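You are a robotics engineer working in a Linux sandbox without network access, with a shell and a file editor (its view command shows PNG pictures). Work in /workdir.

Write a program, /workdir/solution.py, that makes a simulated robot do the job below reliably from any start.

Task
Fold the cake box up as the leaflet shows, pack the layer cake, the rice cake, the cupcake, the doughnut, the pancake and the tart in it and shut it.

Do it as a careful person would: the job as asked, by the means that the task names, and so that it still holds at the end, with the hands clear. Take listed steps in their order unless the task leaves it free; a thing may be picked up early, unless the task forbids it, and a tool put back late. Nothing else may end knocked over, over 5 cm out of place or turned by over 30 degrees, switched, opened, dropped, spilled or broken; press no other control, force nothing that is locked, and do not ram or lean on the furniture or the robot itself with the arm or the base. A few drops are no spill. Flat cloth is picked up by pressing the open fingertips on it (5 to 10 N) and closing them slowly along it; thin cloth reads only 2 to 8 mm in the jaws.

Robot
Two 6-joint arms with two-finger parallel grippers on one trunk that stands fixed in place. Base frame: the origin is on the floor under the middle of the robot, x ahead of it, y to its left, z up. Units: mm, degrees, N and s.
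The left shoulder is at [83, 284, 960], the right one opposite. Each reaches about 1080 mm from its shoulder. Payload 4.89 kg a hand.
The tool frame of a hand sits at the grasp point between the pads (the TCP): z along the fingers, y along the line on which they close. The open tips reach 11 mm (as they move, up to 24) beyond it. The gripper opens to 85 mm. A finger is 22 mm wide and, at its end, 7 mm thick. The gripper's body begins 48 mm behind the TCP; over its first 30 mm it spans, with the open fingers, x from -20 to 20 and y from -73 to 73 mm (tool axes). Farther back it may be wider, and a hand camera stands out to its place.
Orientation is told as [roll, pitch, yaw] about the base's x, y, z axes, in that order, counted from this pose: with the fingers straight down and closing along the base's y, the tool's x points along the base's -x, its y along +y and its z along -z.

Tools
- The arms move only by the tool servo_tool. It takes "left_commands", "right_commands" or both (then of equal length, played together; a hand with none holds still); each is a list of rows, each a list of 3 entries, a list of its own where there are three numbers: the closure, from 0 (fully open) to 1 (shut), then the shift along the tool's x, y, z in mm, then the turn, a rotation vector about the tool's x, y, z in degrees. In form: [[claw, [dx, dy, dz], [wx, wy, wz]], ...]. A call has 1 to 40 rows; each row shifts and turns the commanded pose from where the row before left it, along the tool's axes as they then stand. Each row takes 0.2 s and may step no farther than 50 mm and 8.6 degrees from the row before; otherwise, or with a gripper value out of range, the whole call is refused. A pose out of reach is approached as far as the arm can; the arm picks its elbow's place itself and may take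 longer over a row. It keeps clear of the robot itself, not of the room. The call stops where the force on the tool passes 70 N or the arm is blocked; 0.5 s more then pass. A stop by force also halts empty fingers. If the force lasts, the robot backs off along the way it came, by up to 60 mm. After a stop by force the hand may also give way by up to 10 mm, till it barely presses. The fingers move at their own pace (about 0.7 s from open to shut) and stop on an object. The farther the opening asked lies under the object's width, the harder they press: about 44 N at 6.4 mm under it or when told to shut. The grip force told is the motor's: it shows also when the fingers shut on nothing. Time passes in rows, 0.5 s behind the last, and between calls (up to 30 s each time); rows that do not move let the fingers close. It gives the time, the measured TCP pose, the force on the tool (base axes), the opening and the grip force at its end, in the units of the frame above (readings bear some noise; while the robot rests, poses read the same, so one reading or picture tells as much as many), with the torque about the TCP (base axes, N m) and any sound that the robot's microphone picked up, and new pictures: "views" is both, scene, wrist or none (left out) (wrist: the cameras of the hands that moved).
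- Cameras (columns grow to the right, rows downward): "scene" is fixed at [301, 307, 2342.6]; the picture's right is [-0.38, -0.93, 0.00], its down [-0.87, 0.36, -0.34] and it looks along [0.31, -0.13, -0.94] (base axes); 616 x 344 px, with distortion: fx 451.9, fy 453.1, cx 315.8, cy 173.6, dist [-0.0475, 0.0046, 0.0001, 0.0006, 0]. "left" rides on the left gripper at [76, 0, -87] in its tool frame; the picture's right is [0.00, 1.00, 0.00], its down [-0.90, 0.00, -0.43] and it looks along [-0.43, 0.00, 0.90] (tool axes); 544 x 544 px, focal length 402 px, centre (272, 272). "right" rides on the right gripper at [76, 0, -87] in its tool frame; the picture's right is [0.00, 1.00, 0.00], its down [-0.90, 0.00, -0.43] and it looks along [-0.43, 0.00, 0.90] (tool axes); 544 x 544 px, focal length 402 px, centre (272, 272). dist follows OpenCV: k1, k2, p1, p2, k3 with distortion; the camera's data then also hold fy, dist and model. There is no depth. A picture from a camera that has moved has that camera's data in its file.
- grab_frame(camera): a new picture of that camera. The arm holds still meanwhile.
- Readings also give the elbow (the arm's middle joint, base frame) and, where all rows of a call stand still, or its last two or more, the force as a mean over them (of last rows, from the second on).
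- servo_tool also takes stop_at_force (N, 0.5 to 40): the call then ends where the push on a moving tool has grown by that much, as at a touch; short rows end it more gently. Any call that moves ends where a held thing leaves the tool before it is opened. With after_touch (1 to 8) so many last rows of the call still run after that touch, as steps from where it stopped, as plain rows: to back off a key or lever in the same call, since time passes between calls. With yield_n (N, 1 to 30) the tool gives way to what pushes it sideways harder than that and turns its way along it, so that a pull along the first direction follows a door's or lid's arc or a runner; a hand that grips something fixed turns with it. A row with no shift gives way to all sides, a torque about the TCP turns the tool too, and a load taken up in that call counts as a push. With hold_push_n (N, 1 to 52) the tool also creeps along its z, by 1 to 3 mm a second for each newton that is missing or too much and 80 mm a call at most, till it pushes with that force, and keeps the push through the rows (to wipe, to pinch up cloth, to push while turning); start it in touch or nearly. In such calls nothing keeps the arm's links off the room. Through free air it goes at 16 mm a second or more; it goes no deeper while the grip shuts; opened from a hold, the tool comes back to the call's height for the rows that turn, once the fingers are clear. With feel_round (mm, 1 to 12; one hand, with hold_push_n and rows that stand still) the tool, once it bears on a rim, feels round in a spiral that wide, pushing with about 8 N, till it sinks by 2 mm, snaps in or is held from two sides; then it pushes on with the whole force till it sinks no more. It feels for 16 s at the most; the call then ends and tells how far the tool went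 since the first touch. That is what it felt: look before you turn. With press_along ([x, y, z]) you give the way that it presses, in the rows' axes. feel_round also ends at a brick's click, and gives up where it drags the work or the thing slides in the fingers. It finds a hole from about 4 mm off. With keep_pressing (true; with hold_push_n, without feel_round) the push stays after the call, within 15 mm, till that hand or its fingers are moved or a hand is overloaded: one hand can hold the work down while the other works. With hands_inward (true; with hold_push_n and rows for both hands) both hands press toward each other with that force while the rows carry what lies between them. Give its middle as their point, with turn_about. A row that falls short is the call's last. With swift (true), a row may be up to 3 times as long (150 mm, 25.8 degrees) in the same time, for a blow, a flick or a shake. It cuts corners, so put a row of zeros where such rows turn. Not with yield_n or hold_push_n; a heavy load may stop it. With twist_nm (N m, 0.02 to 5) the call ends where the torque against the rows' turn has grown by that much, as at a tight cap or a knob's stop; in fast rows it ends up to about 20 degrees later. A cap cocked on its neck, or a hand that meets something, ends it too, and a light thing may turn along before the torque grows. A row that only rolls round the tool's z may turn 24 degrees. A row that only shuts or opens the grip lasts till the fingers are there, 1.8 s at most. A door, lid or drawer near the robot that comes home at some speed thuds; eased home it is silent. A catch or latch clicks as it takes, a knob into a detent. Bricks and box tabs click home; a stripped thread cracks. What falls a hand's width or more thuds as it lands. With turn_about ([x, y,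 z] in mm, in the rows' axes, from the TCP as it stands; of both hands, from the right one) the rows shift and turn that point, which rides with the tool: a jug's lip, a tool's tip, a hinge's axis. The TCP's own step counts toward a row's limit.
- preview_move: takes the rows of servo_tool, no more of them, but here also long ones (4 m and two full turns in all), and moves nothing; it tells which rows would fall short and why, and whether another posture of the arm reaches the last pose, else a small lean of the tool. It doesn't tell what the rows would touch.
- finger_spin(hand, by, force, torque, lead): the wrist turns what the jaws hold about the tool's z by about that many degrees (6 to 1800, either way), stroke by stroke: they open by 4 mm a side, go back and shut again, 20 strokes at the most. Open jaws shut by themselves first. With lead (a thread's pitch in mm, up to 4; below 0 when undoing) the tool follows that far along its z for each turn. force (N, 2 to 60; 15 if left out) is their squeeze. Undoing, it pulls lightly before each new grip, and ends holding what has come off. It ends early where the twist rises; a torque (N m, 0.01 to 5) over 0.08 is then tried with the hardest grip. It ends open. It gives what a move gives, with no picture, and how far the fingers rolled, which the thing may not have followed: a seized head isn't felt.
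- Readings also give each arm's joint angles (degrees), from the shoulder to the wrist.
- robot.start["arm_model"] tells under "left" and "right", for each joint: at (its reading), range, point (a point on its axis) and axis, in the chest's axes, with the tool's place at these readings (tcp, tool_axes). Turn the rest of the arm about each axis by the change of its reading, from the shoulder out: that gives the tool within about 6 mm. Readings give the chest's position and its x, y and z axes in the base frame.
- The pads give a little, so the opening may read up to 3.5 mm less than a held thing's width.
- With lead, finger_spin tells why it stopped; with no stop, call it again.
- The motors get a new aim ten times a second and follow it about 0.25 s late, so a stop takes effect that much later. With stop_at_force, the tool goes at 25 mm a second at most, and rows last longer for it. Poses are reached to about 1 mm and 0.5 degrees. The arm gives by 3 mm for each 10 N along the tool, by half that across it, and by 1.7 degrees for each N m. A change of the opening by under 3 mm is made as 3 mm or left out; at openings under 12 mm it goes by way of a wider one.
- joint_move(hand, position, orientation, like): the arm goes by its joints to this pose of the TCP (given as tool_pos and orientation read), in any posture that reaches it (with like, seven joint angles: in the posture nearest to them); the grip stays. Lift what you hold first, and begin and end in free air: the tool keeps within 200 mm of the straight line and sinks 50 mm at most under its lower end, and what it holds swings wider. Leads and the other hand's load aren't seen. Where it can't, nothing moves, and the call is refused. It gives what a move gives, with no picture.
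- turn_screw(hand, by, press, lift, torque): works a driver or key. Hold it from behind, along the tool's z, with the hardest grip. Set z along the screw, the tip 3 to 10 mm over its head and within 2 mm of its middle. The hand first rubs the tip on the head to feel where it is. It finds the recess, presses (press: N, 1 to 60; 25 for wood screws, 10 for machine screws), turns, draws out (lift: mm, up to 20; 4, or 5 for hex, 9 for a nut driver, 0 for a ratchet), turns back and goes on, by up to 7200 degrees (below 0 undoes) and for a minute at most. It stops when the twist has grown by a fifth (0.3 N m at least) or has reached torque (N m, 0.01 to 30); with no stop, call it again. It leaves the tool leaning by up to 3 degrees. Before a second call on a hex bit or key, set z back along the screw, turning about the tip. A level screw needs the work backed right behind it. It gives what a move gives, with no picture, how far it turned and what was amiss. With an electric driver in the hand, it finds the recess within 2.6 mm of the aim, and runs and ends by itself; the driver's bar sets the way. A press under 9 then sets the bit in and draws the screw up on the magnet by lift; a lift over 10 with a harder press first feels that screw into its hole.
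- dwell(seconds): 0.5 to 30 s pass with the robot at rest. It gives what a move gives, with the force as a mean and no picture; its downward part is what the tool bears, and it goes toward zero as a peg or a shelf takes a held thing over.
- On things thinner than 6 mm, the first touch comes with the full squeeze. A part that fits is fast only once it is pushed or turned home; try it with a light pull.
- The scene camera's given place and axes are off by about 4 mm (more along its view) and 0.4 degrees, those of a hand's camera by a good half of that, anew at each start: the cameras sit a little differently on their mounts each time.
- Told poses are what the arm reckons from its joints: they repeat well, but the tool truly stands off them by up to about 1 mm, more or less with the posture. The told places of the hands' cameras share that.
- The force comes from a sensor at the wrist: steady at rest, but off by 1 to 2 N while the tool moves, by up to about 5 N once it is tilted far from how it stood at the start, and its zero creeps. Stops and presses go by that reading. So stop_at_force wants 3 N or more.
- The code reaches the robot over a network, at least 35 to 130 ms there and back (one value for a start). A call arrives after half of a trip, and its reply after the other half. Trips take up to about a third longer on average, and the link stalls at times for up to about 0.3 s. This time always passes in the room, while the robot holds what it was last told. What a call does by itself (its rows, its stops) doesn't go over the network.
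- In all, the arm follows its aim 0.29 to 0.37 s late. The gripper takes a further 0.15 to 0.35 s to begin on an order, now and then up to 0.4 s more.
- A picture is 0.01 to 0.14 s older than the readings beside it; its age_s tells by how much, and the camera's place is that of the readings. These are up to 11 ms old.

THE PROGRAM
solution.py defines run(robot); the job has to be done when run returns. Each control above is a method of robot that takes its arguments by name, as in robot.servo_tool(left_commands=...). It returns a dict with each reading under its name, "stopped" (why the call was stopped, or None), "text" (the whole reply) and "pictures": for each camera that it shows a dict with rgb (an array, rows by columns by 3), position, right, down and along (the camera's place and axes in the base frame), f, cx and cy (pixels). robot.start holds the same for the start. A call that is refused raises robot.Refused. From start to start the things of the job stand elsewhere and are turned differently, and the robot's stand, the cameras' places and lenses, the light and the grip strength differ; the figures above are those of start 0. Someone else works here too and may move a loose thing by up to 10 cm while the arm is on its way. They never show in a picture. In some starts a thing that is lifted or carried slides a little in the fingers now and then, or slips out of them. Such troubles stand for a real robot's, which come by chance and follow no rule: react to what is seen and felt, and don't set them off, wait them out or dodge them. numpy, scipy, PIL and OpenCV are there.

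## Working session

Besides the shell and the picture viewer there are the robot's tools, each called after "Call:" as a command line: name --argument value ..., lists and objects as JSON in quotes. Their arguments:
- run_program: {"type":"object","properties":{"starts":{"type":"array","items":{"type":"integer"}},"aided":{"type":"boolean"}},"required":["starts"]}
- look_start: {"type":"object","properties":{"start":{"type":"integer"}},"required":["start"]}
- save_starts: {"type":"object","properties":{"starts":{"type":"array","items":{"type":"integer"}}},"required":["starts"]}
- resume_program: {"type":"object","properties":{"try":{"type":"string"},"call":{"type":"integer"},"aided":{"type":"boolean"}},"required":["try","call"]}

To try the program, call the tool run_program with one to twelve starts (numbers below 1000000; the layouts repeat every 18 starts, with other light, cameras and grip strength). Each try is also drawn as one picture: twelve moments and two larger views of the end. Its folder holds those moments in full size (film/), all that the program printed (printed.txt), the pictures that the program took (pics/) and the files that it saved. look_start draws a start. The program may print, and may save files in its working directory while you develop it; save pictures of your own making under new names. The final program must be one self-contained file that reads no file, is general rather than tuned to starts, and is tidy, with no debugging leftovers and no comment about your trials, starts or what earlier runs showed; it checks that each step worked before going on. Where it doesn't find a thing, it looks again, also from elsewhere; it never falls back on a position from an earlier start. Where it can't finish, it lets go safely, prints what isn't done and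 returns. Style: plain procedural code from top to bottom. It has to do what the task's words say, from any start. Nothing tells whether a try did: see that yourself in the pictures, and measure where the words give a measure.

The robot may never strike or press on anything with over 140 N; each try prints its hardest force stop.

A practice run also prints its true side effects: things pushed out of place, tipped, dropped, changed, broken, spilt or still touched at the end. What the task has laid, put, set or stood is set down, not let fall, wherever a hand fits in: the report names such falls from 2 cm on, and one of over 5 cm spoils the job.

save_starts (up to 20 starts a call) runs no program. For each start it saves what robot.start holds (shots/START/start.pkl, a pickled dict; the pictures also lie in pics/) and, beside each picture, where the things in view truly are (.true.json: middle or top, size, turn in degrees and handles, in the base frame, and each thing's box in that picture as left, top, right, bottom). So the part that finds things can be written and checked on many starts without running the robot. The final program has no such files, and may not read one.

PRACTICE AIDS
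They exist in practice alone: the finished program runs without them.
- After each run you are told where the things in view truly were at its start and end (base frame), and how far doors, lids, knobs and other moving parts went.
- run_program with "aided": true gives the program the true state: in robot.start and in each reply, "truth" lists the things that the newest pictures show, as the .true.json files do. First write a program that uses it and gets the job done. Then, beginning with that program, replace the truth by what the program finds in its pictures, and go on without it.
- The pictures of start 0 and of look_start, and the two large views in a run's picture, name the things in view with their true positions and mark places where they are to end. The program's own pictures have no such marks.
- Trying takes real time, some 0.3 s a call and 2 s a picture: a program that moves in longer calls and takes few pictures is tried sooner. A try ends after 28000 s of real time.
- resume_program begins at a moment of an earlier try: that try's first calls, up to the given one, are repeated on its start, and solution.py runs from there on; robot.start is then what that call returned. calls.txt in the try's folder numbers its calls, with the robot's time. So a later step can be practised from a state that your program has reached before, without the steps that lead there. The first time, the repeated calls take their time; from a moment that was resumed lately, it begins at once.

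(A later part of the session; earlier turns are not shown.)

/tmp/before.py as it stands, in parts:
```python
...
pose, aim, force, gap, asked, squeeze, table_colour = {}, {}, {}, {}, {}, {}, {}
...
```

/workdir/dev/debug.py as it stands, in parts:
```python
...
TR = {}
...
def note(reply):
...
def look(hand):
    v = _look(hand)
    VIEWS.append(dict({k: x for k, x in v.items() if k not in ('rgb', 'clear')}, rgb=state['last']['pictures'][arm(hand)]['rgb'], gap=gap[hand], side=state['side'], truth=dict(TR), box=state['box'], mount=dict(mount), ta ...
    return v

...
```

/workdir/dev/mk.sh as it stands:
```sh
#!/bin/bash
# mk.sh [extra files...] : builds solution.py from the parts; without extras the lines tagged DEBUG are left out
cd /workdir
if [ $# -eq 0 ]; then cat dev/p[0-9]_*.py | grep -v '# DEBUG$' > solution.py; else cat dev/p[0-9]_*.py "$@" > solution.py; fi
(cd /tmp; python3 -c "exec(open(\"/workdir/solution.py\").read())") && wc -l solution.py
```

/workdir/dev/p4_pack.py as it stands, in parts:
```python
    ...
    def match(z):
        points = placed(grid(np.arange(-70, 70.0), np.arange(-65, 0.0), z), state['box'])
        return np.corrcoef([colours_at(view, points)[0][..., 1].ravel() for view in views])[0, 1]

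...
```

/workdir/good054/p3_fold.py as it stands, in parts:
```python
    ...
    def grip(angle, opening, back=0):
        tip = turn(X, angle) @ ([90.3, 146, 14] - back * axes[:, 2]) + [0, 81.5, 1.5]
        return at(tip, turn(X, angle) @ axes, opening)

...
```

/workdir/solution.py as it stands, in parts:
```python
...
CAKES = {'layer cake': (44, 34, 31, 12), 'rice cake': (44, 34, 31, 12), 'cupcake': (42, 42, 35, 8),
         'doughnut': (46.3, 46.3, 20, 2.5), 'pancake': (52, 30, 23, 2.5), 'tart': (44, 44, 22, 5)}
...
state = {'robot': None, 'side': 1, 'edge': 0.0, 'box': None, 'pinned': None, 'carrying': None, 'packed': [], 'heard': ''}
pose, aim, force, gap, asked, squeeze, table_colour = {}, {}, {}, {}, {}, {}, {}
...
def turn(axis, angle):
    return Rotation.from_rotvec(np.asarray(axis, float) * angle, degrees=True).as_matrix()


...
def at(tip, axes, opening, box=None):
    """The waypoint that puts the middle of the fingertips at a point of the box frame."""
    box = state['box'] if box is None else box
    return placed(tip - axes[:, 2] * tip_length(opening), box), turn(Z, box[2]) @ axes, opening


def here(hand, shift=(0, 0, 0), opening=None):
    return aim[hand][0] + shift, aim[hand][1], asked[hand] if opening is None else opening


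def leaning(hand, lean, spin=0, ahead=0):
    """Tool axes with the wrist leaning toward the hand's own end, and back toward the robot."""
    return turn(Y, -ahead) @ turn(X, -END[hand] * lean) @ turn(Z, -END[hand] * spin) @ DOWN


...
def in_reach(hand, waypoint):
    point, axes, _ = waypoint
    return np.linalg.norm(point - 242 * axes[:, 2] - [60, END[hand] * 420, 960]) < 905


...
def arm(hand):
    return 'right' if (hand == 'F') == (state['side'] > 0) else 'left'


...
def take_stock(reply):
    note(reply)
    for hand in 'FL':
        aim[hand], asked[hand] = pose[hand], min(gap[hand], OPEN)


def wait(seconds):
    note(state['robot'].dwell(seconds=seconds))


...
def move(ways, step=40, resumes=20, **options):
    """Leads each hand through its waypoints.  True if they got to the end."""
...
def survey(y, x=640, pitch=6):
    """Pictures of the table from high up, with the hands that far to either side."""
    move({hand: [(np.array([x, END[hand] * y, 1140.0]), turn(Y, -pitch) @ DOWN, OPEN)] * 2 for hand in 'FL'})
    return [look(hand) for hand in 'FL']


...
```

```bash
cd /workdir && python3 - <<'EOF'
import glob,collections,numpy as np
rows=[];ends=[]
for f in sorted(glob.glob('runs/057_*/grip.txt')):
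    prev=None
    for l in open(f):
        p=l.split()
        if p[0]=='END': ends.append((f[5:16],*p[1:])); continue
        rows.append((f,p[0],float(p[1]),int(p[2]),int(p[3]),int(p[4]),int(p[5]),float(p[6]),int(p[7]),float(p[8]),float(p[9]),float(p[10])))
print(len(rows))
def stat(key):
    d=collections.defaultdict(list)
    for r in rows: d[key(r)].append(r)
    for k in sorted(d):
        v=d[k]; print(k,len(v),'stop %.2f'%np.mean([r[8] for r in v]),'over %.2f'%np.mean([r[9]+r[2]>1.5 for r in v]),'big %.3f'%np.mean([r[10]>3 for r in v]),'sq %.2f'%np.median([r[11] for r in v]))
stat(lambda r:(r[1],r[6]))
print(); stat(lambda r:r[2]); print(); stat(lambda r:('off',r[4])); stat(lambda r:('tw',r[5])); stat(lambda r:('pre',min(r[7],8) if r[7]>2.9 else 2))
for e in ends:
    if e[4]=='True': print(e)
EOF
```

```text
3404
('cupca', 0) 338 stop 0.10 over 0.01 big 0.000 sq 0.50
('cupca', 1) 337 stop 0.11 over 0.01 big 0.000 sq 0.50
('dough', 0) 330 stop 0.10 over 0.03 big 0.018 sq 0.75
('dough', 1) 339 stop 0.06 over 0.04 big 0.009 sq 1.20
('layer', 0) 240 stop 0.05 over 0.05 big 0.008 sq 0.60
('layer', 1) 226 stop 0.03 over 0.00 big 0.000 sq 0.60
('panca', 0) 207 stop 0.03 over 0.00 big 0.000 sq 0.60
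('panca', 1) 203 stop 0.03 over 0.00 big 0.000 sq 0.70
('rice', 0) 275 stop 0.09 over 0.04 big 0.011 sq 0.80
('rice', 1) 293 stop 0.09 over 0.02 big 0.007 sq 0.80
('tart', 0) 302 stop 0.04 over 0.00 big 0.000 sq 0.60
('tart', 1) 314 stop 0.04 over 0.00 big 0.000 sq 0.60

1.0 1246 stop 0.03 over 0.01 big 0.001 sq 0.70
1.4 1194 stop 0.09 over 0.02 big 0.005 sq 0.67
1.9 964 stop 0.09 over 0.03 big 0.009 sq 0.70

('off', 0) 1734 stop 0.07 over 0.02 big 0.005 sq 0.70
('off', 1) 1670 stop 0.06 over 0.02 big 0.004 sq 0.70
('tw', 0) 1670 stop 0.06 over 0.02 big 0.004 sq 0.63
('tw', 1) 1734 stop 0.07 over 0.02 big 0.006 sq 0.70
('pre', 2) 1105 stop 0.07 over 0.02 big 0.008 sq 0.70
('pre', 3.0) 1188 stop 0.07 over 0.02 big 0.002 sq 0.70
('pre', 8.0) 1111 stop 0.06 over 0.02 big 0.005 sq 0.70
('057_start0/', 'layer', '1.4', '5', 'True', '0', '-2.7', '0.50')
('057_start0/', 'rice', '1.0', '60', 'True', '0', '-3.0', '0.85')
('057_start0/', 'panca', '1.9', '13', 'True', '0', '-3.4', '0.47')
('057_start0/', 'cupca', '1.4', '45', 'True', '0', '-2.8', '1.02')
('057_start1/', 'rice', '1.0', '43', 'True', '0', '-2.3', '0.92')
('057_start10', 'rice', '1.4', '52', 'True', '0', '-2.9', '1.07')
('057_start10', 'dough', '1.9', '35', 'True', '0', '-3.2', '0.17')
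('057_start10', 'tart', '1.0', '51', 'True', '1', '-2.8', '0.83')
('057_start11', 'layer', '1.4', '54', 'True', '0', '-3.2', '0.97')
('057_start11', 'rice', '1.9', '11', 'True', '0', '-2.8', '0.07')
('057_start11', 'panca', '1.0', '16', 'True', '0', '-3.2', '1.18')
('057_start11', 'dough', '1.0', '34', 'True', '0', '-3.4', '1.38')
('057_start12', 'layer', '1.9', '16', 'True', '0', '-2.3', '1.02')
('057_start12', 'rice', '1.4', '42', 'True', '0', '-2.3', '0.95')
('057_start13', 'panca', '1.9', '25', 'True', '0', '-2.8', '0.43')
('057_start13', 'tart', '1.4', '30', 'True', '0', '-2.8', '0.58')
('057_start14', 'layer', '1.0', '31', 'True', '1', '-2.6', '0.10')
('057_start14', 'panca', '1.9', '39', 'True', '0', '-2.5', '0.53')
('057_start14', 'cupca', '1.0', '39', 'True', '0', '-3.6', '1.35')
('057_start15', 'layer', '1.9', '30', 'True', '0', '-2.4', '0.85')
('057_start15', 'panca', '1.4', '53', 'True', '0', '-2.8', '0.77')
('057_start17', 'layer', '1.4', '13', 'True', '0', '-2.5', '1.05')
('057_start17', 'panca', '1.9', '7', 'True', '0', '-3.2', '0.80')
('057_start17', 'cupca', '1.9', '51', 'True', '1', '-3.2', '0.52')
('057_start4/', 'tart', '1.0', '55', 'True', '0', '-2.4', '0.95')
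('057_start7/', 'layer', '1.0', '17', 'True', '0', '-3.2', '0.05')
('057_start7/', 'panca', '1.9', '10', 'True', '0', '-2.3', '0.25')
('057_start9/', 'panca', '1.9', '7', 'True', '0', '-2.7', '0.57')
```

```bash
cd /workdir && python3 - <<'EOF'
import glob,collections,numpy as np
for f in sorted(glob.glob('runs/057_*/grip.txt')):
    L=[l.split() for l in open(f)]
    for i,p in enumerate(L):
        if p[0]=='END' and p[4]=='True':
            print(f[9:16].ljust(8), p[1][:4], p[2], ' || '.join(' '.join(q[3:]) for q in L[i-5:i-2]), '=>', *p[5:])
EOF
```

```text
start0/  laye 1.4 1 1 0 1.8 0 -1.2 1.2 1.20 || 0 0 1 3.0 1 -0.9 0.1 0.07 || 1 0 1 8.0 0 -1.2 0.1 0.03 => 0 -2.7 0.50
start0/  rice 1.0 0 1 0 2.2 0 -0.9 0.7 0.70 || 1 1 1 2.2 1 -0.2 0.1 0.00 || 0 1 1 8.0 0 -1.2 0.1 0.10 => 0 -3.0 0.85
start0/  panc 1.9 0 0 0 3.0 0 -1.6 1.1 1.10 || 0 0 1 8.0 1 -1.6 0.1 0.10 || 1 0 1 1.3 0 -1.6 0.0 0.10 => 0 -3.4 0.47
start0/  cupc 1.4 0 1 1 8.0 0 -1.3 0.2 0.30 || 0 0 1 8.0 0 -1.7 0.1 0.17 || 1 0 1 1.8 0 -1.7 0.0 0.07 => 0 -2.8 1.02
start1/  rice 1.0 0 1 1 8.0 0 -0.9 0.5 0.50 || 0 0 1 3.0 0 -1.2 0.0 0.07 || 1 0 1 2.2 0 -1.2 0.1 0.03 => 0 -2.3 0.92
start10  rice 1.4 1 1 1 1.8 0 -1.2 0.2 0.63 || 0 1 0 8.0 0 -1.2 0.0 0.03 || 1 0 0 8.0 0 -1.2 0.0 0.03 => 0 -2.9 1.07
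start10  doug 1.9 1 0 0 3.0 0 -1.5 0.6 0.60 || 1 0 0 3.0 0 -1.5 0.2 0.17 || 0 1 0 8.0 0 -1.5 0.0 0.07 => 0 -3.2 0.17
start10  tart 1.0 0 0 1 8.0 0 -0.9 0.4 0.40 || 1 0 1 8.0 0 -0.9 0.0 0.07 || 0 0 0 3.0 0 -0.9 0.1 0.03 => 1 -2.8 0.83
start11  laye 1.4 0 0 1 1.8 0 -1.2 0.5 0.50 || 0 0 0 3.0 0 -1.2 0.0 0.10 || 0 0 0 3.0 0 -1.2 0.1 0.10 => 0 -3.2 0.97
start11  rice 1.9 0 1 0 3.0 0 -1.7 0.1 0.30 || 1 1 1 8.0 0 -1.7 0.1 0.07 || 0 1 0 3.0 0 -1.7 0.0 0.03 => 0 -2.8 0.07
start11  panc 1.0 0 0 1 3.0 0 -1.6 0.1 0.53 || 1 0 0 3.0 0 -1.6 0.1 0.07 || 0 0 1 3.0 0 -1.6 0.1 0.03 => 0 -3.2 1.18
start11  doug 1.0 1 1 1 3.0 0 -0.8 0.5 0.50 || 0 0 1 3.0 0 -0.8 0.0 0.00 || 1 0 1 3.0 0 -0.8 0.1 0.03 => 0 -3.4 1.38
start12  laye 1.9 1 1 0 8.0 0 -1.5 0.4 0.40 || 1 0 0 3.0 0 -1.5 0.0 0.10 || 1 0 0 3.0 0 -1.5 0.0 0.03 => 0 -2.3 1.02
start12  rice 1.4 1 1 1 1.8 0 -1.2 0.8 0.80 || 1 0 0 3.0 0 -1.2 0.2 0.03 || 1 0 1 1.8 0 -1.2 0.1 0.03 => 0 -2.3 0.95
start13  panc 1.9 0 1 1 3.0 0 -1.6 0.4 0.40 || 0 0 0 1.3 0 -1.6 0.0 0.03 || 1 1 0 1.3 0 -1.6 0.1 0.07 => 0 -2.8 0.43
start13  tart 1.4 1 0 0 1.8 0 -1.6 0.7 0.70 || 1 0 1 8.0 0 -1.2 0.0 0.10 || 1 0 0 3.0 0 -1.2 0.0 0.13 => 0 -2.8 0.58
start14  laye 1.0 0 1 1 2.2 0 -0.7 0.1 0.40 || 1 0 1 3.0 0 -0.7 0.3 0.07 || 0 0 0 2.2 0 -0.7 0.0 0.07 => 1 -2.6 0.10
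start14  panc 1.9 0 1 1 8.0 0 -1.5 0.1 0.30 || 1 0 0 8.0 0 -1.5 0.0 0.07 || 0 0 0 8.0 0 -1.5 0.1 0.07 => 0 -2.5 0.53
start14  cupc 1.0 1 1 1 2.2 0 -0.4 0.2 0.30 || 1 1 0 8.0 0 -0.4 0.2 0.07 || 1 0 1 8.0 0 -0.7 0.1 0.03 => 0 -3.6 1.35
start15  laye 1.9 0 1 1 1.3 0 -1.5 0.2 0.77 || 1 0 0 8.0 0 -1.5 0.0 0.07 || 0 0 0 3.0 0 -1.5 0.1 0.07 => 0 -2.4 0.85
start15  panc 1.4 0 1 0 1.8 0 -1.3 1.0 1.00 || 0 1 1 3.0 1 -1.3 0.0 0.10 || 0 1 1 3.0 0 -1.3 0.1 0.10 => 0 -2.8 0.77
start17  laye 1.4 0 1 0 1.8 0 -0.8 0.4 0.40 || 1 1 1 8.0 0 -0.8 0.0 0.07 || 1 0 0 1.8 0 -0.8 0.0 0.07 => 0 -2.5 1.05
start17  panc 1.9 0 0 1 3.0 0 -1.7 0.6 0.60 || 0 0 0 8.0 0 -1.7 0.0 0.03 || 1 0 0 8.0 0 -1.7 0.0 0.07 => 0 -3.2 0.80
start17  cupc 1.9 1 0 0 8.0 0 -1.9 0.1 0.47 || 1 0 1 8.0 0 -1.9 0.0 0.13 || 1 0 1 8.0 0 -1.9 0.0 0.07 => 1 -3.2 0.52
start4/  tart 1.0 1 0 1 8.0 0 -1.2 1.1 1.10 || 1 1 1 8.0 0 -0.4 0.0 0.03 || 1 0 1 2.2 0 -0.4 0.1 0.07 => 0 -2.4 0.95
start7/  laye 1.0 1 1 0 3.0 0 -1.3 0.6 0.60 || 1 0 1 2.2 0 -1.3 0.1 0.00 || 0 1 1 8.0 0 -1.3 0.1 0.00 => 0 -3.2 0.05
start7/  panc 1.9 1 1 1 3.0 0 -1.5 0.6 0.60 || 0 0 0 8.0 0 -1.5 0.1 0.03 || 1 0 1 3.0 0 -1.5 0.0 0.10 => 0 -2.3 0.25
start9/  panc 1.9 1 1 1 8.0 0 -2.0 0.2 0.33 || 0 0 0 3.0 0 -2.0 0.1 0.13 || 1 1 1 3.0 0 -2.0 0.2 0.13 => 0 -2.7 0.57
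```

```bash
cd /workdir && python3 - <<'EOF'
import glob,re,collections
W={'layer cake':34,'rice cake':34,'cupcake':42,'doughnut':46.3,'pancake':30,'tart':44}
d=collections.defaultdict(list)
for f in sorted(glob.glob('runs/05[89]_*/trace.txt')+glob.glob('runs/06[23]_*/trace.txt')):
    for l in open(f):
        m=re.match(r'pick #\d+ (.*?) [FL] .*gap([\d.]+) sq([\d.]+)',l)
        if m: d[m.group(1)].append(round(W[m.group(1)]-float(m.group(2)),1))
for k,v in d.items(): print(k,len(v),sorted(collections.Counter(v).items()))
EOF
grep -h 'set_down #[0-9]* False' runs/05[89]_*/trace.txt runs/06[23]_*/trace.txt
```

```text
layer cake 47 [(0.8, 1), (1.1, 5), (1.2, 11), (1.3, 2), (1.4, 2), (1.5, 6), (1.6, 4), (1.7, 4), (1.9, 1), (2.0, 1), (2.7, 2), (2.8, 6), (3.2, 1), (3.3, 1)]
rice cake 46 [(-9.2, 1), (-8.1, 1), (-6.9, 1), (0.8, 3), (0.9, 1), (1.1, 2), (1.2, 11), (1.5, 6), (1.6, 3), (1.7, 7), (2.4, 2), (2.7, 1), (2.8, 6), (3.3, 1)]
cupcake 46 [(1.1, 1), (1.2, 7), (1.3, 1), (1.4, 3), (1.5, 3), (1.6, 3), (1.7, 6), (1.9, 1), (2.0, 2), (2.1, 1), (2.2, 1), (2.4, 5), (2.5, 3), (2.6, 2), (2.7, 1), (2.9, 1), (3.1, 1), (3.2, 2), (3.3, 2)]
doughnut 47 [(0.7, 2), (0.8, 1), (0.9, 1), (1.1, 9), (1.2, 4), (1.4, 9), (1.5, 7), (1.6, 4), (1.8, 3), (1.9, 1), (2.2, 2), (2.3, 1), (2.8, 1), (3.2, 1), (3.4, 1)]
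pancake 46 [(0.7, 1), (0.8, 1), (1.1, 5), (1.2, 9), (1.3, 3), (1.4, 1), (1.5, 1), (1.6, 3), (1.7, 6), (2.0, 2), (2.4, 1), (2.6, 1), (2.7, 3), (2.8, 4), (2.9, 1), (3.1, 2), (3.3, 1), (3.6, 1)]
tart 53 [(-16.0, 7), (0.7, 1), (0.8, 1), (1.1, 1), (1.2, 5), (1.5, 6), (1.6, 10), (1.7, 2), (1.9, 4), (2.0, 5), (2.4, 1), (2.5, 3), (2.9, 1), (3.1, 2), (3.2, 2), (3.9, 1), (4.0, 1)]
set_down #351 False [73.  39.8 78. ]
set_down #325 False [  55.7 -205.    76.9]
```

```bash
cd /workdir && cat > dev/exp_grip5.py <<'EOF'

def resumed(robot):
    state['robot'] = robot
    take_stock(robot.start)
    state['box'] = np.zeros(3)
    for y in (380, 520):
        survey(y, 660)
    out = open('grip.txt', 'w')
    rng = np.random.default_rng(int(abs(robot.start['left_tool_pos'][0]) * 10) + 7)
    def raw(hand, openings):
        r = note(robot.servo_tool(**{arm(hand) + '_commands': [[float(1 - o / 85.3), [0, 0, 0], [0, 0, 0]] for o in openings]}, views='none'))
        asked[hand] = openings[-1]
        return bool(r['stopped'])
    def mean_sq(hand, n):
        v = []
        for i in range(n):
            wait(0.5); v.append(squeeze[hand])
        return np.mean(v)
    first = rng.choice([0, 1])
    for k, name in enumerate(('layer cake', 'rice cake', 'pancake')):
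        t = TR[name]; c = np.array(t['centre'], float); hand = 'L' if c[1] > 0 else 'F'
        long = int(rng.random() < 0.6); squash = 2.0
        across = CAKES[name][1 - long]
        frame = np.array([c[0], c[1], (t['yaw'] + 90 * long + 90) % 180 - 90]); axes = leaning(hand, 0, 0, 0)
        above = lambda z, opening=across + 16, y=0, yaw=0: at(np.array([0, y, z]), turn(Z, yaw) @ axes, opening, frame)
        if not in_reach(hand, above(85)):
            axes = leaning(hand, 0, 0, 12)
            if not in_reach(hand, above(85)): continue
        move({hand: [above(140)] * 2}); look(hand)
        t = TR[name]; c = np.array(t['centre'], float)
        frame = np.array([c[0], c[1], (t['yaw'] + 90 * long + 90) % 180 - 90])
        h = 10 + CAKES[name][3] + (2 if axes[0, 2] else 0)
        move({hand: [above(60), above(h)]}, step=15)
        misses, y, yaw, stops = 0, 0, 0, 0
        for n in range(110):
            y = 1.2 if y <= 0 else -0.6; yaw = rng.uniform(-1.5, 1.5)
            move({hand: [here(hand, opening=across + 11.5), above(h, across + 11.5, y, yaw)]})
            stop = raw(hand, [across + 3] * 2 + [across - squash] * 5)
            stops += stop
            g, s = gap[hand] - across, squeeze[hand]
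            m = mean_sq(hand, 3) if s < 0.35 else s
            print(name[:5].strip(), long, n, int(stop), '%.1f %.1f %.2f' % (g, s, m), file=out, flush=True)
            misses = misses + 1 if m < 0.17 else 0
            if misses == 3: break
        depth = []
        for deeper in ((2.6, 3.2, 3.8, 4.4) if misses == 3 else (1.2,)):
            raw(hand, [across + 4] * 3 + [across - deeper] * 5)
            depth.append('%.1f:%.2f' % (across - gap[hand], mean_sq(hand, 5)))
            if float(depth[-1][-4:]) > 0.35: break
        print('END', name[:5].strip(), 'long' if long else 'wide', n + 1, 'DENT' if misses == 3 else '-', stops, *depth, file=out, flush=True)
        print(name[:5].strip(), 'long' if long else 'wide', n + 1, 'DENT' if misses == 3 else '-', stops, *depth)
        raw(hand, [across + 14] * 2)
        take_stock(robot.dwell(seconds=0.5))
        move({hand: [above(60, across + 14), above(170)]}, step=20)
EOF
dev/mk.sh dev/debug.py dev/exp_grip5.py
```

```text
1315 solution.py
```

Call:
run_program --starts '[0,1,2,4,5,6,7,9,11,12,14,17]' --aided true

```text
start 0: the program ran to its end; ended at 729 s after 390 calls; force stops 0; side effects: none; picture: runs/069_start0/film.png
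truly, at the start (base frame, mm): cake box middle [842.0, 8.0, 741.0], turned 17.0 degrees; layer cake middle [879.0, 631.0, 765.0], turned 155.0 degrees; cake box inside top [841.0, 10.0, 743.0], turned 17.0 degrees; rice cake middle [758.0, -331.0, 765.0], turned -52.0 degrees; cupcake middle [831.0, 561.0, 767.0], turned 143.0 degrees; doughnut middle [833.0, -290.0, 760.0], turned -64.0 degrees; pancake middle [782.0, 491.0, 761.0], turned 158.0 degrees; tart middle [908.0, -250.0, 761.0], turned -49.0 degrees; cake box lid flap middle [751.0, 297.0, 741.0], turned to 0.0 degrees (shut 90.0, open 0.0); cake box left lid wing middle [674.0, 175.0, 741.0], turned to 0.0 degrees (shut 90.0, open 0.0); cake box lid middle [780.0, 205.0, 741.0], turned to 0.0 degrees (shut 90.0, open 0.0); leaf board middle [831.0, 561.0, 745.0], turned 148.0 degrees; cake box right lid wing middle [885.0, 241.0, 741.0], turned to 0.0 degrees (shut 90.0, open 0.0); cake box left back ear middle [695.0, 72.0, 741.0], turned to 0.0 degrees (shut 90.0, open 0.0); cake box back wall middle [810.0, 109.0, 741.0], turned to -0.0 degrees (shut 90.0, open 0.0)
truly, at the end (base frame, mm): cake box middle [842.0, 8.0, 741.0], turned 17.0 degrees; layer cake middle [881.0, 632.0, 765.0], turned 154.0 degrees; cake box inside top [841.0, 10.0, 743.0], turned 17.0 degrees; rice cake middle [759.0, -330.0, 765.0], turned -53.0 degrees; cupcake middle [833.0, 561.0, 767.0], turned 143.0 degrees; doughnut middle [833.0, -290.0, 760.0], turned -64.0 degrees; pancake middle [770.0, 466.0, 761.0], turned 163.0 degrees; tart middle [908.0, -250.0, 761.0], turned -49.0 degrees; leaf board middle [833.0, 561.0, 745.0], turned 148.0 degrees; leaf board middle [833.0, -290.0, 745.0], turned -59.0 degrees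; cake box lid flap middle [751.0, 297.0, 741.0], turned to 0.0 degrees (shut 90.0, open 0.0); cake box left front ear middle [759.0, -130.0, 741.0], turned to -0.0 degrees (shut 90.0, open 0.0); cake box inner wall middle [890.0, -145.0, 741.0], turned to 0.0 degrees (shut 90.0, open 0.0); cake box wall top middle [882.0, -119.0, 741.0], turned to -0.0 degrees (shut 90.0, open 0.0); cake box front wall middle [873.0, -93.0, 741.0], turned to -0.0 degrees (shut 90.0, open 0.0); cake box right lid wing middle [885.0, 241.0, 741.0], turned to 0.0 degrees (shut 90.0, open 0.0)
truly, parts that move: cake box lid flap turns from 90 (shut) to 0 (open) degrees: 0 at the start, 0 to 0 on the way, 0 at the end; cake box left lid wing turns from 90 (shut) to 0 (open) degrees: 0 at the start, 0 to 0 on the way, 0 at the end; cake box lid turns from 90 (shut) to 0 (open) degrees: 0 at the start, 0 to 0 on the way, 0 at the end; cake box right lid wing turns from 90 (shut) to 0 (open) degrees: 0 at the start, 0 to 0 on the way, 0 at the end; cake box left back ear turns from 90 (shut) to 0 (open) degrees: 0 at the start, 0 to 0 on the way, 0 at the end; cake box back wall turns from 90 (shut) to 0 (open) degrees: -0 at the start, -0 to -0 on the way, -0 at the end; cake box left front ear turns from 90 (shut) to 0 (open) degrees: -0 at the start, -0 to -0 on the way, -0 at the end; cake box inner wall turns from 90 (shut) to 0 (open) degrees: 0 at the start, 0 to 0 on the way, 0 at the end
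layer wide 15 DENT 1 2.7:0.22 2.7:0.08 3.8:0.78
rice long 18 DENT 1 2.2:0.42
panca long 99 DENT 9 2.7:0.06 2.7:0.06 4.1:0.04 4.1:0.06

start 1: the program ran to its end; ended at 1653 s after 855 calls; force stops 0; side effects: none; picture: runs/069_start1/film.png
truly, at the start (base frame, mm): cake box middle [784.0, 136.0, 741.0], turned 169.0 degrees; layer cake middle [862.0, 413.0, 765.0], turned 65.0 degrees; cake box inside top [783.0, 134.0, 743.0], turned 169.0 degrees; rice cake middle [798.0, -318.0, 765.0], turned -73.0 degrees; cupcake middle [792.0, 461.0, 767.0], turned 53.0 degrees; doughnut middle [882.0, -307.0, 760.0], turned -85.0 degrees; pancake middle [722.0, 510.0, 761.0], turned 68.0 degrees; tart middle [967.0, -296.0, 761.0], turned -70.0 degrees; cake box right front ear middle [685.0, 264.0, 741.0], turned to -0.0 degrees (shut 90.0, open 0.0); cake box right side middle [665.0, 158.0, 741.0], turned to 0.0 degrees (shut 90.0, open 0.0); cake box inner wall middle [813.0, 293.0, 741.0], turned to 0.0 degrees (shut 90.0, open 0.0); cake box wall top middle [808.0, 267.0, 741.0], turned to -0.0 degrees (shut 90.0, open 0.0); cake box front wall middle [803.0, 240.0, 741.0], turned to -0.0 degrees (shut 90.0, open 0.0); leaf board middle [792.0, 461.0, 745.0], turned 58.0 degrees; cake box right back ear middle [646.0, 55.0, 741.0], turned to 0.0 degrees (shut 90.0, open 0.0); cake box lid flap middle [729.0, -161.0, 741.0], turned to 0.0 degrees (shut 90.0, open 0.0)
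truly, at the end (base frame, mm): cake box middle [784.0, 136.0, 741.0], turned 169.0 degrees; layer cake middle [888.0, 399.0, 765.0], turned 66.0 degrees; cake box inside top [783.0, 134.0, 743.0], turned 169.0 degrees; rice cake middle [780.0, -324.0, 765.0], turned -74.0 degrees; cupcake middle [793.0, 462.0, 767.0], turned 53.0 degrees; doughnut middle [882.0, -307.0, 760.0], turned -85.0 degrees; pancake middle [721.0, 509.0, 761.0], turned 69.0 degrees; tart middle [967.0, -296.0, 761.0], turned -70.0 degrees; leaf board middle [793.0, 462.0, 745.0], turned 58.0 degrees; leaf board middle [882.0, -307.0, 745.0], turned -80.0 degrees; cake box lid flap middle [729.0, -161.0, 741.0], turned to 0.0 degrees (shut 90.0, open 0.0); cake box inner wall middle [813.0, 293.0, 741.0], turned to 0.0 degrees (shut 90.0, open 0.0); cake box left lid wing middle [854.0, -90.0, 741.0], turned to 0.0 degrees (shut 90.0, open 0.0); cake box right front ear middle [685.0, 264.0, 741.0], turned to -0.0 degrees (shut 90.0, open 0.0); cake box wall top middle [808.0, 267.0, 741.0], turned to -0.0 degrees (shut 90.0, open 0.0); cake box lid middle [746.0, -67.0, 741.0], turned to 0.0 degrees (shut 90.0, open 0.0)
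truly, parts that move: cake box right front ear turns from 90 (shut) to 0 (open) degrees: -0 at the start, -0 to -0 on the way, -0 at the end; cake box right side turns from 90 (shut) to 0 (open) degrees: 0 at the start, 0 to 0 on the way, 0 at the end; cake box inner wall turns from 90 (shut) to 0 (open) degrees: 0 at the start, 0 to 0 on the way, 0 at the end; cake box wall top turns from 90 (shut) to 0 (open) degrees: -0 at the start, -0 to -0 on the way, -0 at the end; cake box front wall turns from 90 (shut) to 0 (open) degrees: -0 at the start, -0 to -0 on the way, -0 at the end; cake box right back ear turns from 90 (shut) to 0 (open) degrees: 0 at the start, 0 to 0 on the way, 0 at the end; cake box lid flap turns from 90 (shut) to 0 (open) degrees: 0 at the start, 0 to 0 on the way, 0 at the end; cake box left front ear turns from 90 (shut) to 0 (open) degrees: -0 at the start, -0 to -0 on the way, -0 at the end
layer long 110 DENT 22 2.2:0.02 3.3:0.04 4.4:0.04 4.4:0.08
rice long 110 - 5 1.2:0.56
panca long 110 - 22 0.5:1.08

start 2: the program ran to its end; ended at 677 s after 381 calls; force stops 0; side effects: none; picture: runs/069_start2/film.png
truly, at the start (base frame, mm): cake box middle [838.0, 115.0, 741.0], turned 154.0 degrees; layer cake middle [810.0, 428.0, 765.0], turned -34.0 degrees; cake box inside top [837.0, 114.0, 743.0], turned 154.0 degrees; rice cake middle [746.0, -427.0, 765.0], turned -20.0 degrees; cupcake middle [868.0, 490.0, 767.0], turned -46.0 degrees; doughnut middle [788.0, -353.0, 760.0], turned -32.0 degrees; pancake middle [927.0, 552.0, 761.0], turned -31.0 degrees; tart middle [829.0, -278.0, 761.0], turned -17.0 degrees; cake box lid flap middle [706.0, -157.0, 741.0], turned to 0.0 degrees (shut 90.0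, open 0.0); cake box right front ear middle [777.0, 264.0, 741.0], turned to -0.0 degrees (shut 90.0, open 0.0); cake box right lid wing middle [647.0, -25.0, 741.0], turned to 0.0 degrees (shut 90.0, open 0.0); cake box lid middle [748.0, -70.0, 741.0], turned to 0.0 degrees (shut 90.0, open 0.0); leaf board middle [788.0, -353.0, 745.0], turned -27.0 degrees; leaf board middle [868.0, 490.0, 745.0], turned -41.0 degrees; cake box right side middle [729.0, 168.0, 741.0], turned to 0.0 degrees (shut 90.0, open 0.0); cake box left lid wing middle [846.0, -122.0, 741.0], turned to 0.0 degrees (shut 90.0, open 0.0)
truly, at the end (base frame, mm): cake box middle [838.0, 115.0, 741.0], turned 154.0 degrees; layer cake middle [810.0, 430.0, 765.0], turned -35.0 degrees; rice cake middle [744.0, -435.0, 765.0], turned -18.0 degrees; cupcake middle [868.0, 490.0, 767.0], turned -46.0 degrees; doughnut middle [788.0, -353.0, 760.0], turned -32.0 degrees; pancake middle [926.0, 552.0, 761.0], turned -31.0 degrees; tart middle [829.0, -278.0, 761.0], turned -17.0 degrees; leaf board middle [788.0, -353.0, 745.0], turned -27.0 degrees; leaf board middle [868.0, 490.0, 745.0], turned -41.0 degrees; market basket middle [1200.0, 520.0, 795.0], turned -95.0 degrees; cake box lid flap middle [706.0, -157.0, 741.0], turned to 0.0 degrees (shut 90.0, open 0.0); cake box inner wall middle [908.0, 259.0, 741.0], turned to 0.0 degrees (shut 90.0, open 0.0); cake box left lid wing middle [846.0, -122.0, 741.0], turned to 0.0 degrees (shut 90.0, open 0.0); cake box front wall middle [884.0, 210.0, 741.0], turned to -0.0 degrees (shut 90.0, open 0.0); cake box lid middle [748.0, -70.0, 741.0], turned to 0.0 degrees (shut 90.0, open 0.0); cake box left front ear middle [993.0, 159.0, 741.0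], turned to -0.0 degrees (shut 90.0, open 0.0)
truly, parts that move: cake box lid flap turns from 90 (shut) to 0 (open) degrees: 0 at the start, 0 to 0 on the way, 0 at the end; cake box right front ear turns from 90 (shut) to 0 (open) degrees: -0 at the start, -0 to -0 on the way, -0 at the end; cake box right lid wing turns from 90 (shut) to 0 (open) degrees: 0 at the start, 0 to 0 on the way, 0 at the end; cake box lid turns from 90 (shut) to 0 (open) degrees: 0 at the start, 0 to 0 on the way, 0 at the end; cake box right side turns from 90 (shut) to 0 (open) degrees: 0 at the start, 0 to 0 on the way, 0 at the end; cake box left lid wing turns from 90 (shut) to 0 (open) degrees: 0 at the start, 0 to 0 on the way, 0 at the end; cake box inner wall turns from 90 (shut) to 0 (open) degrees: 0 at the start, 0 to 0 on the way, 0 at the end; cake box wall top turns from 90 (shut) to 0 (open) degrees: -0 at the start, -0 to -0 on the way, -0 at the end
layer wide 9 DENT 1 2.0:1.10
rice long 110 - 37 -8.4:0.88
panca wide 4 DENT 1 1.9:0.80

start 4: the program ran to its end; ended at 1614 s after 876 calls; force stops 0; side effects: none; picture: runs/069_start4/film.png
truly, at the start (base frame, mm): cake box middle [738.0, 53.0, 741.0], turned 171.0 degrees; layer cake middle [756.0, 562.0, 765.0], turned -133.0 degrees; cake box inside top [737.0, 51.0, 743.0], turned 171.0 degrees; rice cake middle [827.0, -518.0, 765.0], turned 7.0 degrees; cupcake middle [807.0, 494.0, 767.0], turned -145.0 degrees; doughnut middle [831.0, -433.0, 760.0], turned -5.0 degrees; pancake middle [858.0, 426.0, 761.0], turned -130.0 degrees; tart middle [834.0, -348.0, 761.0], turned 10.0 degrees; cake box right front ear middle [635.0, 177.0, 741.0], turned to -0.0 degrees (shut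 90.0, open 0.0); cake box right lid wing middle [596.0, -137.0, 741.0], turned to 0.0 degrees (shut 90.0, open 0.0); cake box lid flap middle [690.0, -246.0, 741.0], turned to 0.0 degrees (shut 90.0, open 0.0); cake box inner wall middle [763.0, 211.0, 741.0], turned to -0.0 degrees (shut 90.0, open 0.0); cake box wall top middle [758.0, 184.0, 741.0], turned to -0.0 degrees (shut 90.0, open 0.0); cake box lid middle [705.0, -151.0, 741.0], turned to -0.0 degrees (shut 90.0, open 0.0); cake box front wall middle [754.0, 157.0, 741.0], turned to -0.0 degrees (shut 90.0, open 0.0); cake box right side middle [619.0, 71.0, 741.0], turned to 0.0 degrees (shut 90.0, open 0.0)
truly, at the end (base frame, mm): cake box middle [738.0, 53.0, 741.0], turned 171.0 degrees; layer cake middle [763.0, 555.0, 765.0], turned -132.0 degrees; cake box inside top [737.0, 51.0, 743.0], turned 171.0 degrees; rice cake middle [828.0, -527.0, 765.0], turned 6.0 degrees; cupcake middle [807.0, 494.0, 767.0], turned -145.0 degrees; doughnut middle [831.0, -433.0, 760.0], turned -5.0 degrees; pancake middle [856.0, 424.0, 761.0], turned -131.0 degrees; tart middle [834.0, -348.0, 761.0], turned 10.0 degrees; leaf board middle [831.0, -433.0, 745.0], turned 0.0 degrees; leaf board middle [807.0, 494.0, 745.0], turned -140.0 degrees; cake box inner wall middle [763.0, 211.0, 741.0], turned to -0.0 degrees (shut 90.0, open 0.0); cake box wall top middle [758.0, 184.0, 741.0], turned to -0.0 degrees (shut 90.0, open 0.0); market basket middle [1150.0, 470.0, 795.0], turned -95.0 degrees; cake box left front ear middle [874.0, 140.0, 741.0], turned to -0.0 degrees (shut 90.0, open 0.0); cake box front wall middle [754.0, 157.0, 741.0], turned to -0.0 degrees (shut 90.0, open 0.0); cake box lid flap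 middle [690.0, -246.0, 741.0], turned to 0.0 degrees (shut 90.0, open 0.0)
truly, parts that move: cake box right front ear turns from 90 (shut) to 0 (open) degrees: -0 at the start, -0 to -0 on the way, -0 at the end; cake box right lid wing turns from 90 (shut) to 0 (open) degrees: 0 at the start, 0 to 0 on the way, 0 at the end; cake box lid flap turns from 90 (shut) to 0 (open) degrees: 0 at the start, 0 to 0 on the way, 0 at the end; cake box inner wall turns from 90 (shut) to 0 (open) degrees: -0 at the start, -0 to -0 on the way, -0 at the end; cake box wall top turns from 90 (shut) to 0 (open) degrees: -0 at the start, -0 to -0 on the way, -0 at the end; cake box lid turns from 90 (shut) to 0 (open) degrees: -0 at the start, -0 to -0 on the way, -0 at the end; cake box front wall turns from 90 (shut) to 0 (open) degrees: -0 at the start, -0 to -0 on the way, -0 at the end; cake box right side turns from 90 (shut) to 0 (open) degrees: 0 at the start, 0 to 0 on the way, 0 at the end
layer long 110 - 25 0.4:1.00
rice long 110 - 23 2.8:0.88
panca wide 110 - 1 1.7:0.24

start 5: the program ran to its end; ended at 831 s after 429 calls; force stops 0; side effects: none; picture: runs/069_start5/film.png
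truly, at the start (base frame, mm): cake box middle [788.0, -121.0, 741.0], turned 10.0 degrees; layer cake middle [885.0, 280.0, 765.0], turned 73.0 degrees; cake box inside top [788.0, -119.0, 743.0], turned 10.0 degrees; rice cake middle [805.0, -437.0, 765.0], turned -86.0 degrees; cupcake middle [809.0, 318.0, 767.0], turned 61.0 degrees; doughnut middle [890.0, -446.0, 760.0], turned -98.0 degrees; pancake middle [733.0, 357.0, 761.0], turned 76.0 degrees; tart middle [975.0, -455.0, 761.0], turned -83.0 degrees; cake box left lid wing middle [644.0, 66.0, 741.0], turned to 0.0 degrees (shut 90.0, open 0.0); cake box lid flap middle [737.0, 177.0, 741.0], turned to 0.0 degrees (shut 90.0, open 0.0); cake box left back ear middle [651.0, -38.0, 741.0], turned to 0.0 degrees (shut 90.0, open 0.0); cake box left front ear middle [688.0, -247.0, 741.0], turned to -0.0 degrees (shut 90.0, open 0.0); cake box lid middle [753.0, 82.0, 741.0], turned to 0.0 degrees (shut 90.0, open 0.0); cake box inner wall middle [815.0, -279.0, 741.0], turned to 0.0 degrees (shut 90.0, open 0.0); cake box wall top middle [811.0, -252.0, 741.0], turned to -0.0 degrees (shut 90.0, open 0.0); leaf board middle [890.0, -446.0, 745.0], turned -93.0 degrees
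truly, at the end (base frame, mm): cake box middle [788.0, -121.0, 741.0], turned 10.0 degrees; layer cake middle [886.0, 279.0, 765.0], turned 72.0 degrees; cake box inside top [788.0, -119.0, 743.0], turned 10.0 degrees; rice cake middle [835.0, -443.0, 765.0], turned -88.0 degrees; cupcake middle [809.0, 318.0, 767.0], turned 61.0 degrees; doughnut middle [890.0, -446.0, 760.0], turned -98.0 degrees; pancake middle [718.0, 360.0, 761.0], turned 77.0 degrees; tart middle [975.0, -455.0, 761.0], turned -83.0 degrees; leaf board middle [809.0, 318.0, 745.0], turned 66.0 degrees; leaf board middle [890.0, -446.0, 745.0], turned -93.0 degrees; cake box inner wall middle [815.0, -279.0, 741.0], turned to 0.0 degrees (shut 90.0, open 0.0); cake box lid flap middle [737.0, 177.0, 741.0], turned to 0.0 degrees (shut 90.0, open 0.0); cake box wall top middle [811.0, -252.0, 741.0], turned to -0.0 degrees (shut 90.0, open 0.0); cake box front wall middle [806.0, -225.0, 741.0], turned to -0.0 degrees (shut 90.0, open 0.0); cake box left front ear middle [688.0, -247.0, 741.0], turned to -0.0 degrees (shut 90.0, open 0.0); cake box right front ear middle [925.0, -207.0, 741.0], turned to -0.0 degrees (shut 90.0, open 0.0)
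truly, parts that move: cake box left lid wing turns from 90 (shut) to 0 (open) degrees: 0 at the start, 0 to 0 on the way, 0 at the end; cake box lid flap turns from 90 (shut) to 0 (open) degrees: 0 at the start, 0 to 0 on the way, 0 at the end; cake box left back ear turns from 90 (shut) to 0 (open) degrees: 0 at the start, 0 to 0 on the way, 0 at the end; cake box left front ear turns from 90 (shut) to 0 (open) degrees: -0 at the start, -0 to -0 on the way, -0 at the end; cake box lid turns from 90 (shut) to 0 (open) degrees: 0 at the start, 0 to 0 on the way, 0 at the end; cake box inner wall turns from 90 (shut) to 0 (open) degrees: 0 at the start, 0 to 0 on the way, 0 at the end; cake box wall top turns from 90 (shut) to 0 (open) degrees: -0 at the start, -0 to -0 on the way, -0 at the end; cake box right lid wing turns from 90 (shut) to 0 (open) degrees: 0 at the start, 0 to 0 on the way, 0 at the end
layer wide 52 DENT 1 2.5:0.06 3.2:0.56
rice long 3 DENT 0 2.8:0.04 2.8:0.12 3.5:0.04 4.9:0.06
panca long 110 - 9 0.7:1.26

start 6: the program ran to its end; ended at 1458 s after 803 calls; force stops 0; side effects: none; picture: runs/069_start6/film.png
truly, at the start (base frame, mm): cake box middle [767.0, 5.0, 741.0], turned -161.0 degrees; layer cake middle [711.0, 414.0, 765.0], turned -85.0 degrees; cake box inside top [767.0, 3.0, 743.0], turned -161.0 degrees; rice cake middle [755.0, -373.0, 765.0], turned -153.0 degrees; cupcake middle [796.0, 407.0, 767.0], turned -97.0 degrees; doughnut middle [781.0, -455.0, 760.0], turned -165.0 degrees; pancake middle [881.0, 401.0, 761.0], turned -82.0 degrees; tart middle [807.0, -536.0, 761.0], turned -150.0 degrees; cake box inner wall middle [716.0, 156.0, 741.0], turned to 0.0 degrees (shut 90.0, open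 0.0); cake box wall top middle [725.0, 131.0, 741.0], turned to -0.0 degrees (shut 90.0, open 0.0); cake box right front ear middle [618.0, 68.0, 741.0], turned to -0.0 degrees (shut 90.0, open 0.0); cake box front wall middle [733.0, 105.0, 741.0], turned to -0.0 degrees (shut 90.0, open 0.0); cake box left front ear middle [847.0, 145.0, 741.0], turned to -0.0 degrees (shut 90.0, open 0.0); leaf board middle [796.0, 407.0, 745.0], turned -92.0 degrees; cake box right back ear middle [686.0, -133.0, 741.0], turned to 0.0 degrees (shut 90.0, open 0.0); cake box right lid wing middle [729.0, -229.0, 741.0], turned to 0.0 degrees (shut 90.0, open 0.0)
truly, at the end (base frame, mm): cake box middle [767.0, 5.0, 741.0], turned -161.0 degrees; layer cake middle [717.0, 413.0, 765.0], turned -84.0 degrees; cake box inside top [767.0, 3.0, 743.0], turned -161.0 degrees; rice cake middle [742.0, -347.0, 765.0], turned -154.0 degrees; cupcake middle [796.0, 407.0, 767.0], turned -97.0 degrees; doughnut middle [781.0, -454.0, 760.0], turned -165.0 degrees; pancake middle [881.0, 400.0, 761.0], turned -81.0 degrees; tart middle [807.0, -536.0, 761.0], turned -150.0 degrees; leaf board middle [781.0, -454.0, 745.0], turned -160.0 degrees; leaf board middle [796.0, 407.0, 745.0], turned -92.0 degrees; cake box lid flap middle [863.0, -282.0, 741.0], turned to 0.0 degrees (shut 90.0, open 0.0); cake box right lid wing middle [729.0, -229.0, 741.0], turned to 0.0 degrees (shut 90.0, open 0.0); cake box lid middle [832.0, -191.0, 741.0], turned to 0.0 degrees (shut 90.0, open 0.0); cake box right back ear middle [686.0, -133.0, 741.0], turned to 0.0 degrees (shut 90.0, open 0.0); market basket middle [1150.0, 470.0, 795.0], turned -95.0 degrees; cake box left front ear middle [847.0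, 145.0, 741.0], turned to -0.0 degrees (shut 90.0, open 0.0)
truly, parts that move: cake box inner wall turns from 90 (shut) to 0 (open) degrees: 0 at the start, 0 to 0 on the way, 0 at the end; cake box wall top turns from 90 (shut) to 0 (open) degrees: -0 at the start, -0 to -0 on the way, -0 at the end; cake box right front ear turns from 90 (shut) to 0 (open) degrees: -0 at the start, -0 to -0 on the way, -0 at the end; cake box front wall turns from 90 (shut) to 0 (open) degrees: -0 at the start, -0 to -0 on the way, -0 at the end; cake box left front ear turns from 90 (shut) to 0 (open) degrees: -0 at the start, -0 to -0 on the way, -0 at the end; cake box right back ear turns from 90 (shut) to 0 (open) degrees: 0 at the start, 0 to 0 on the way, 0 at the end; cake box right lid wing turns from 90 (shut) to 0 (open) degrees: 0 at the start, 0 to 0 on the way, 0 at the end; cake box left side turns from 90 (shut) to 0 (open) degrees: 0 at the start, 0 to 0 on the way, 0 at the end
layer long 110 - 53 1.3:0.78
rice long 101 DENT 47 2.4:0.06 3.1:0.02 3.1:0.12 4.5:0.04
panca wide 48 DENT 2 2.4:0.62

start 7: the program ran to its end; ended at 1083 s after 596 calls; force stops 0; side effects: none; picture: runs/069_start7/film.png
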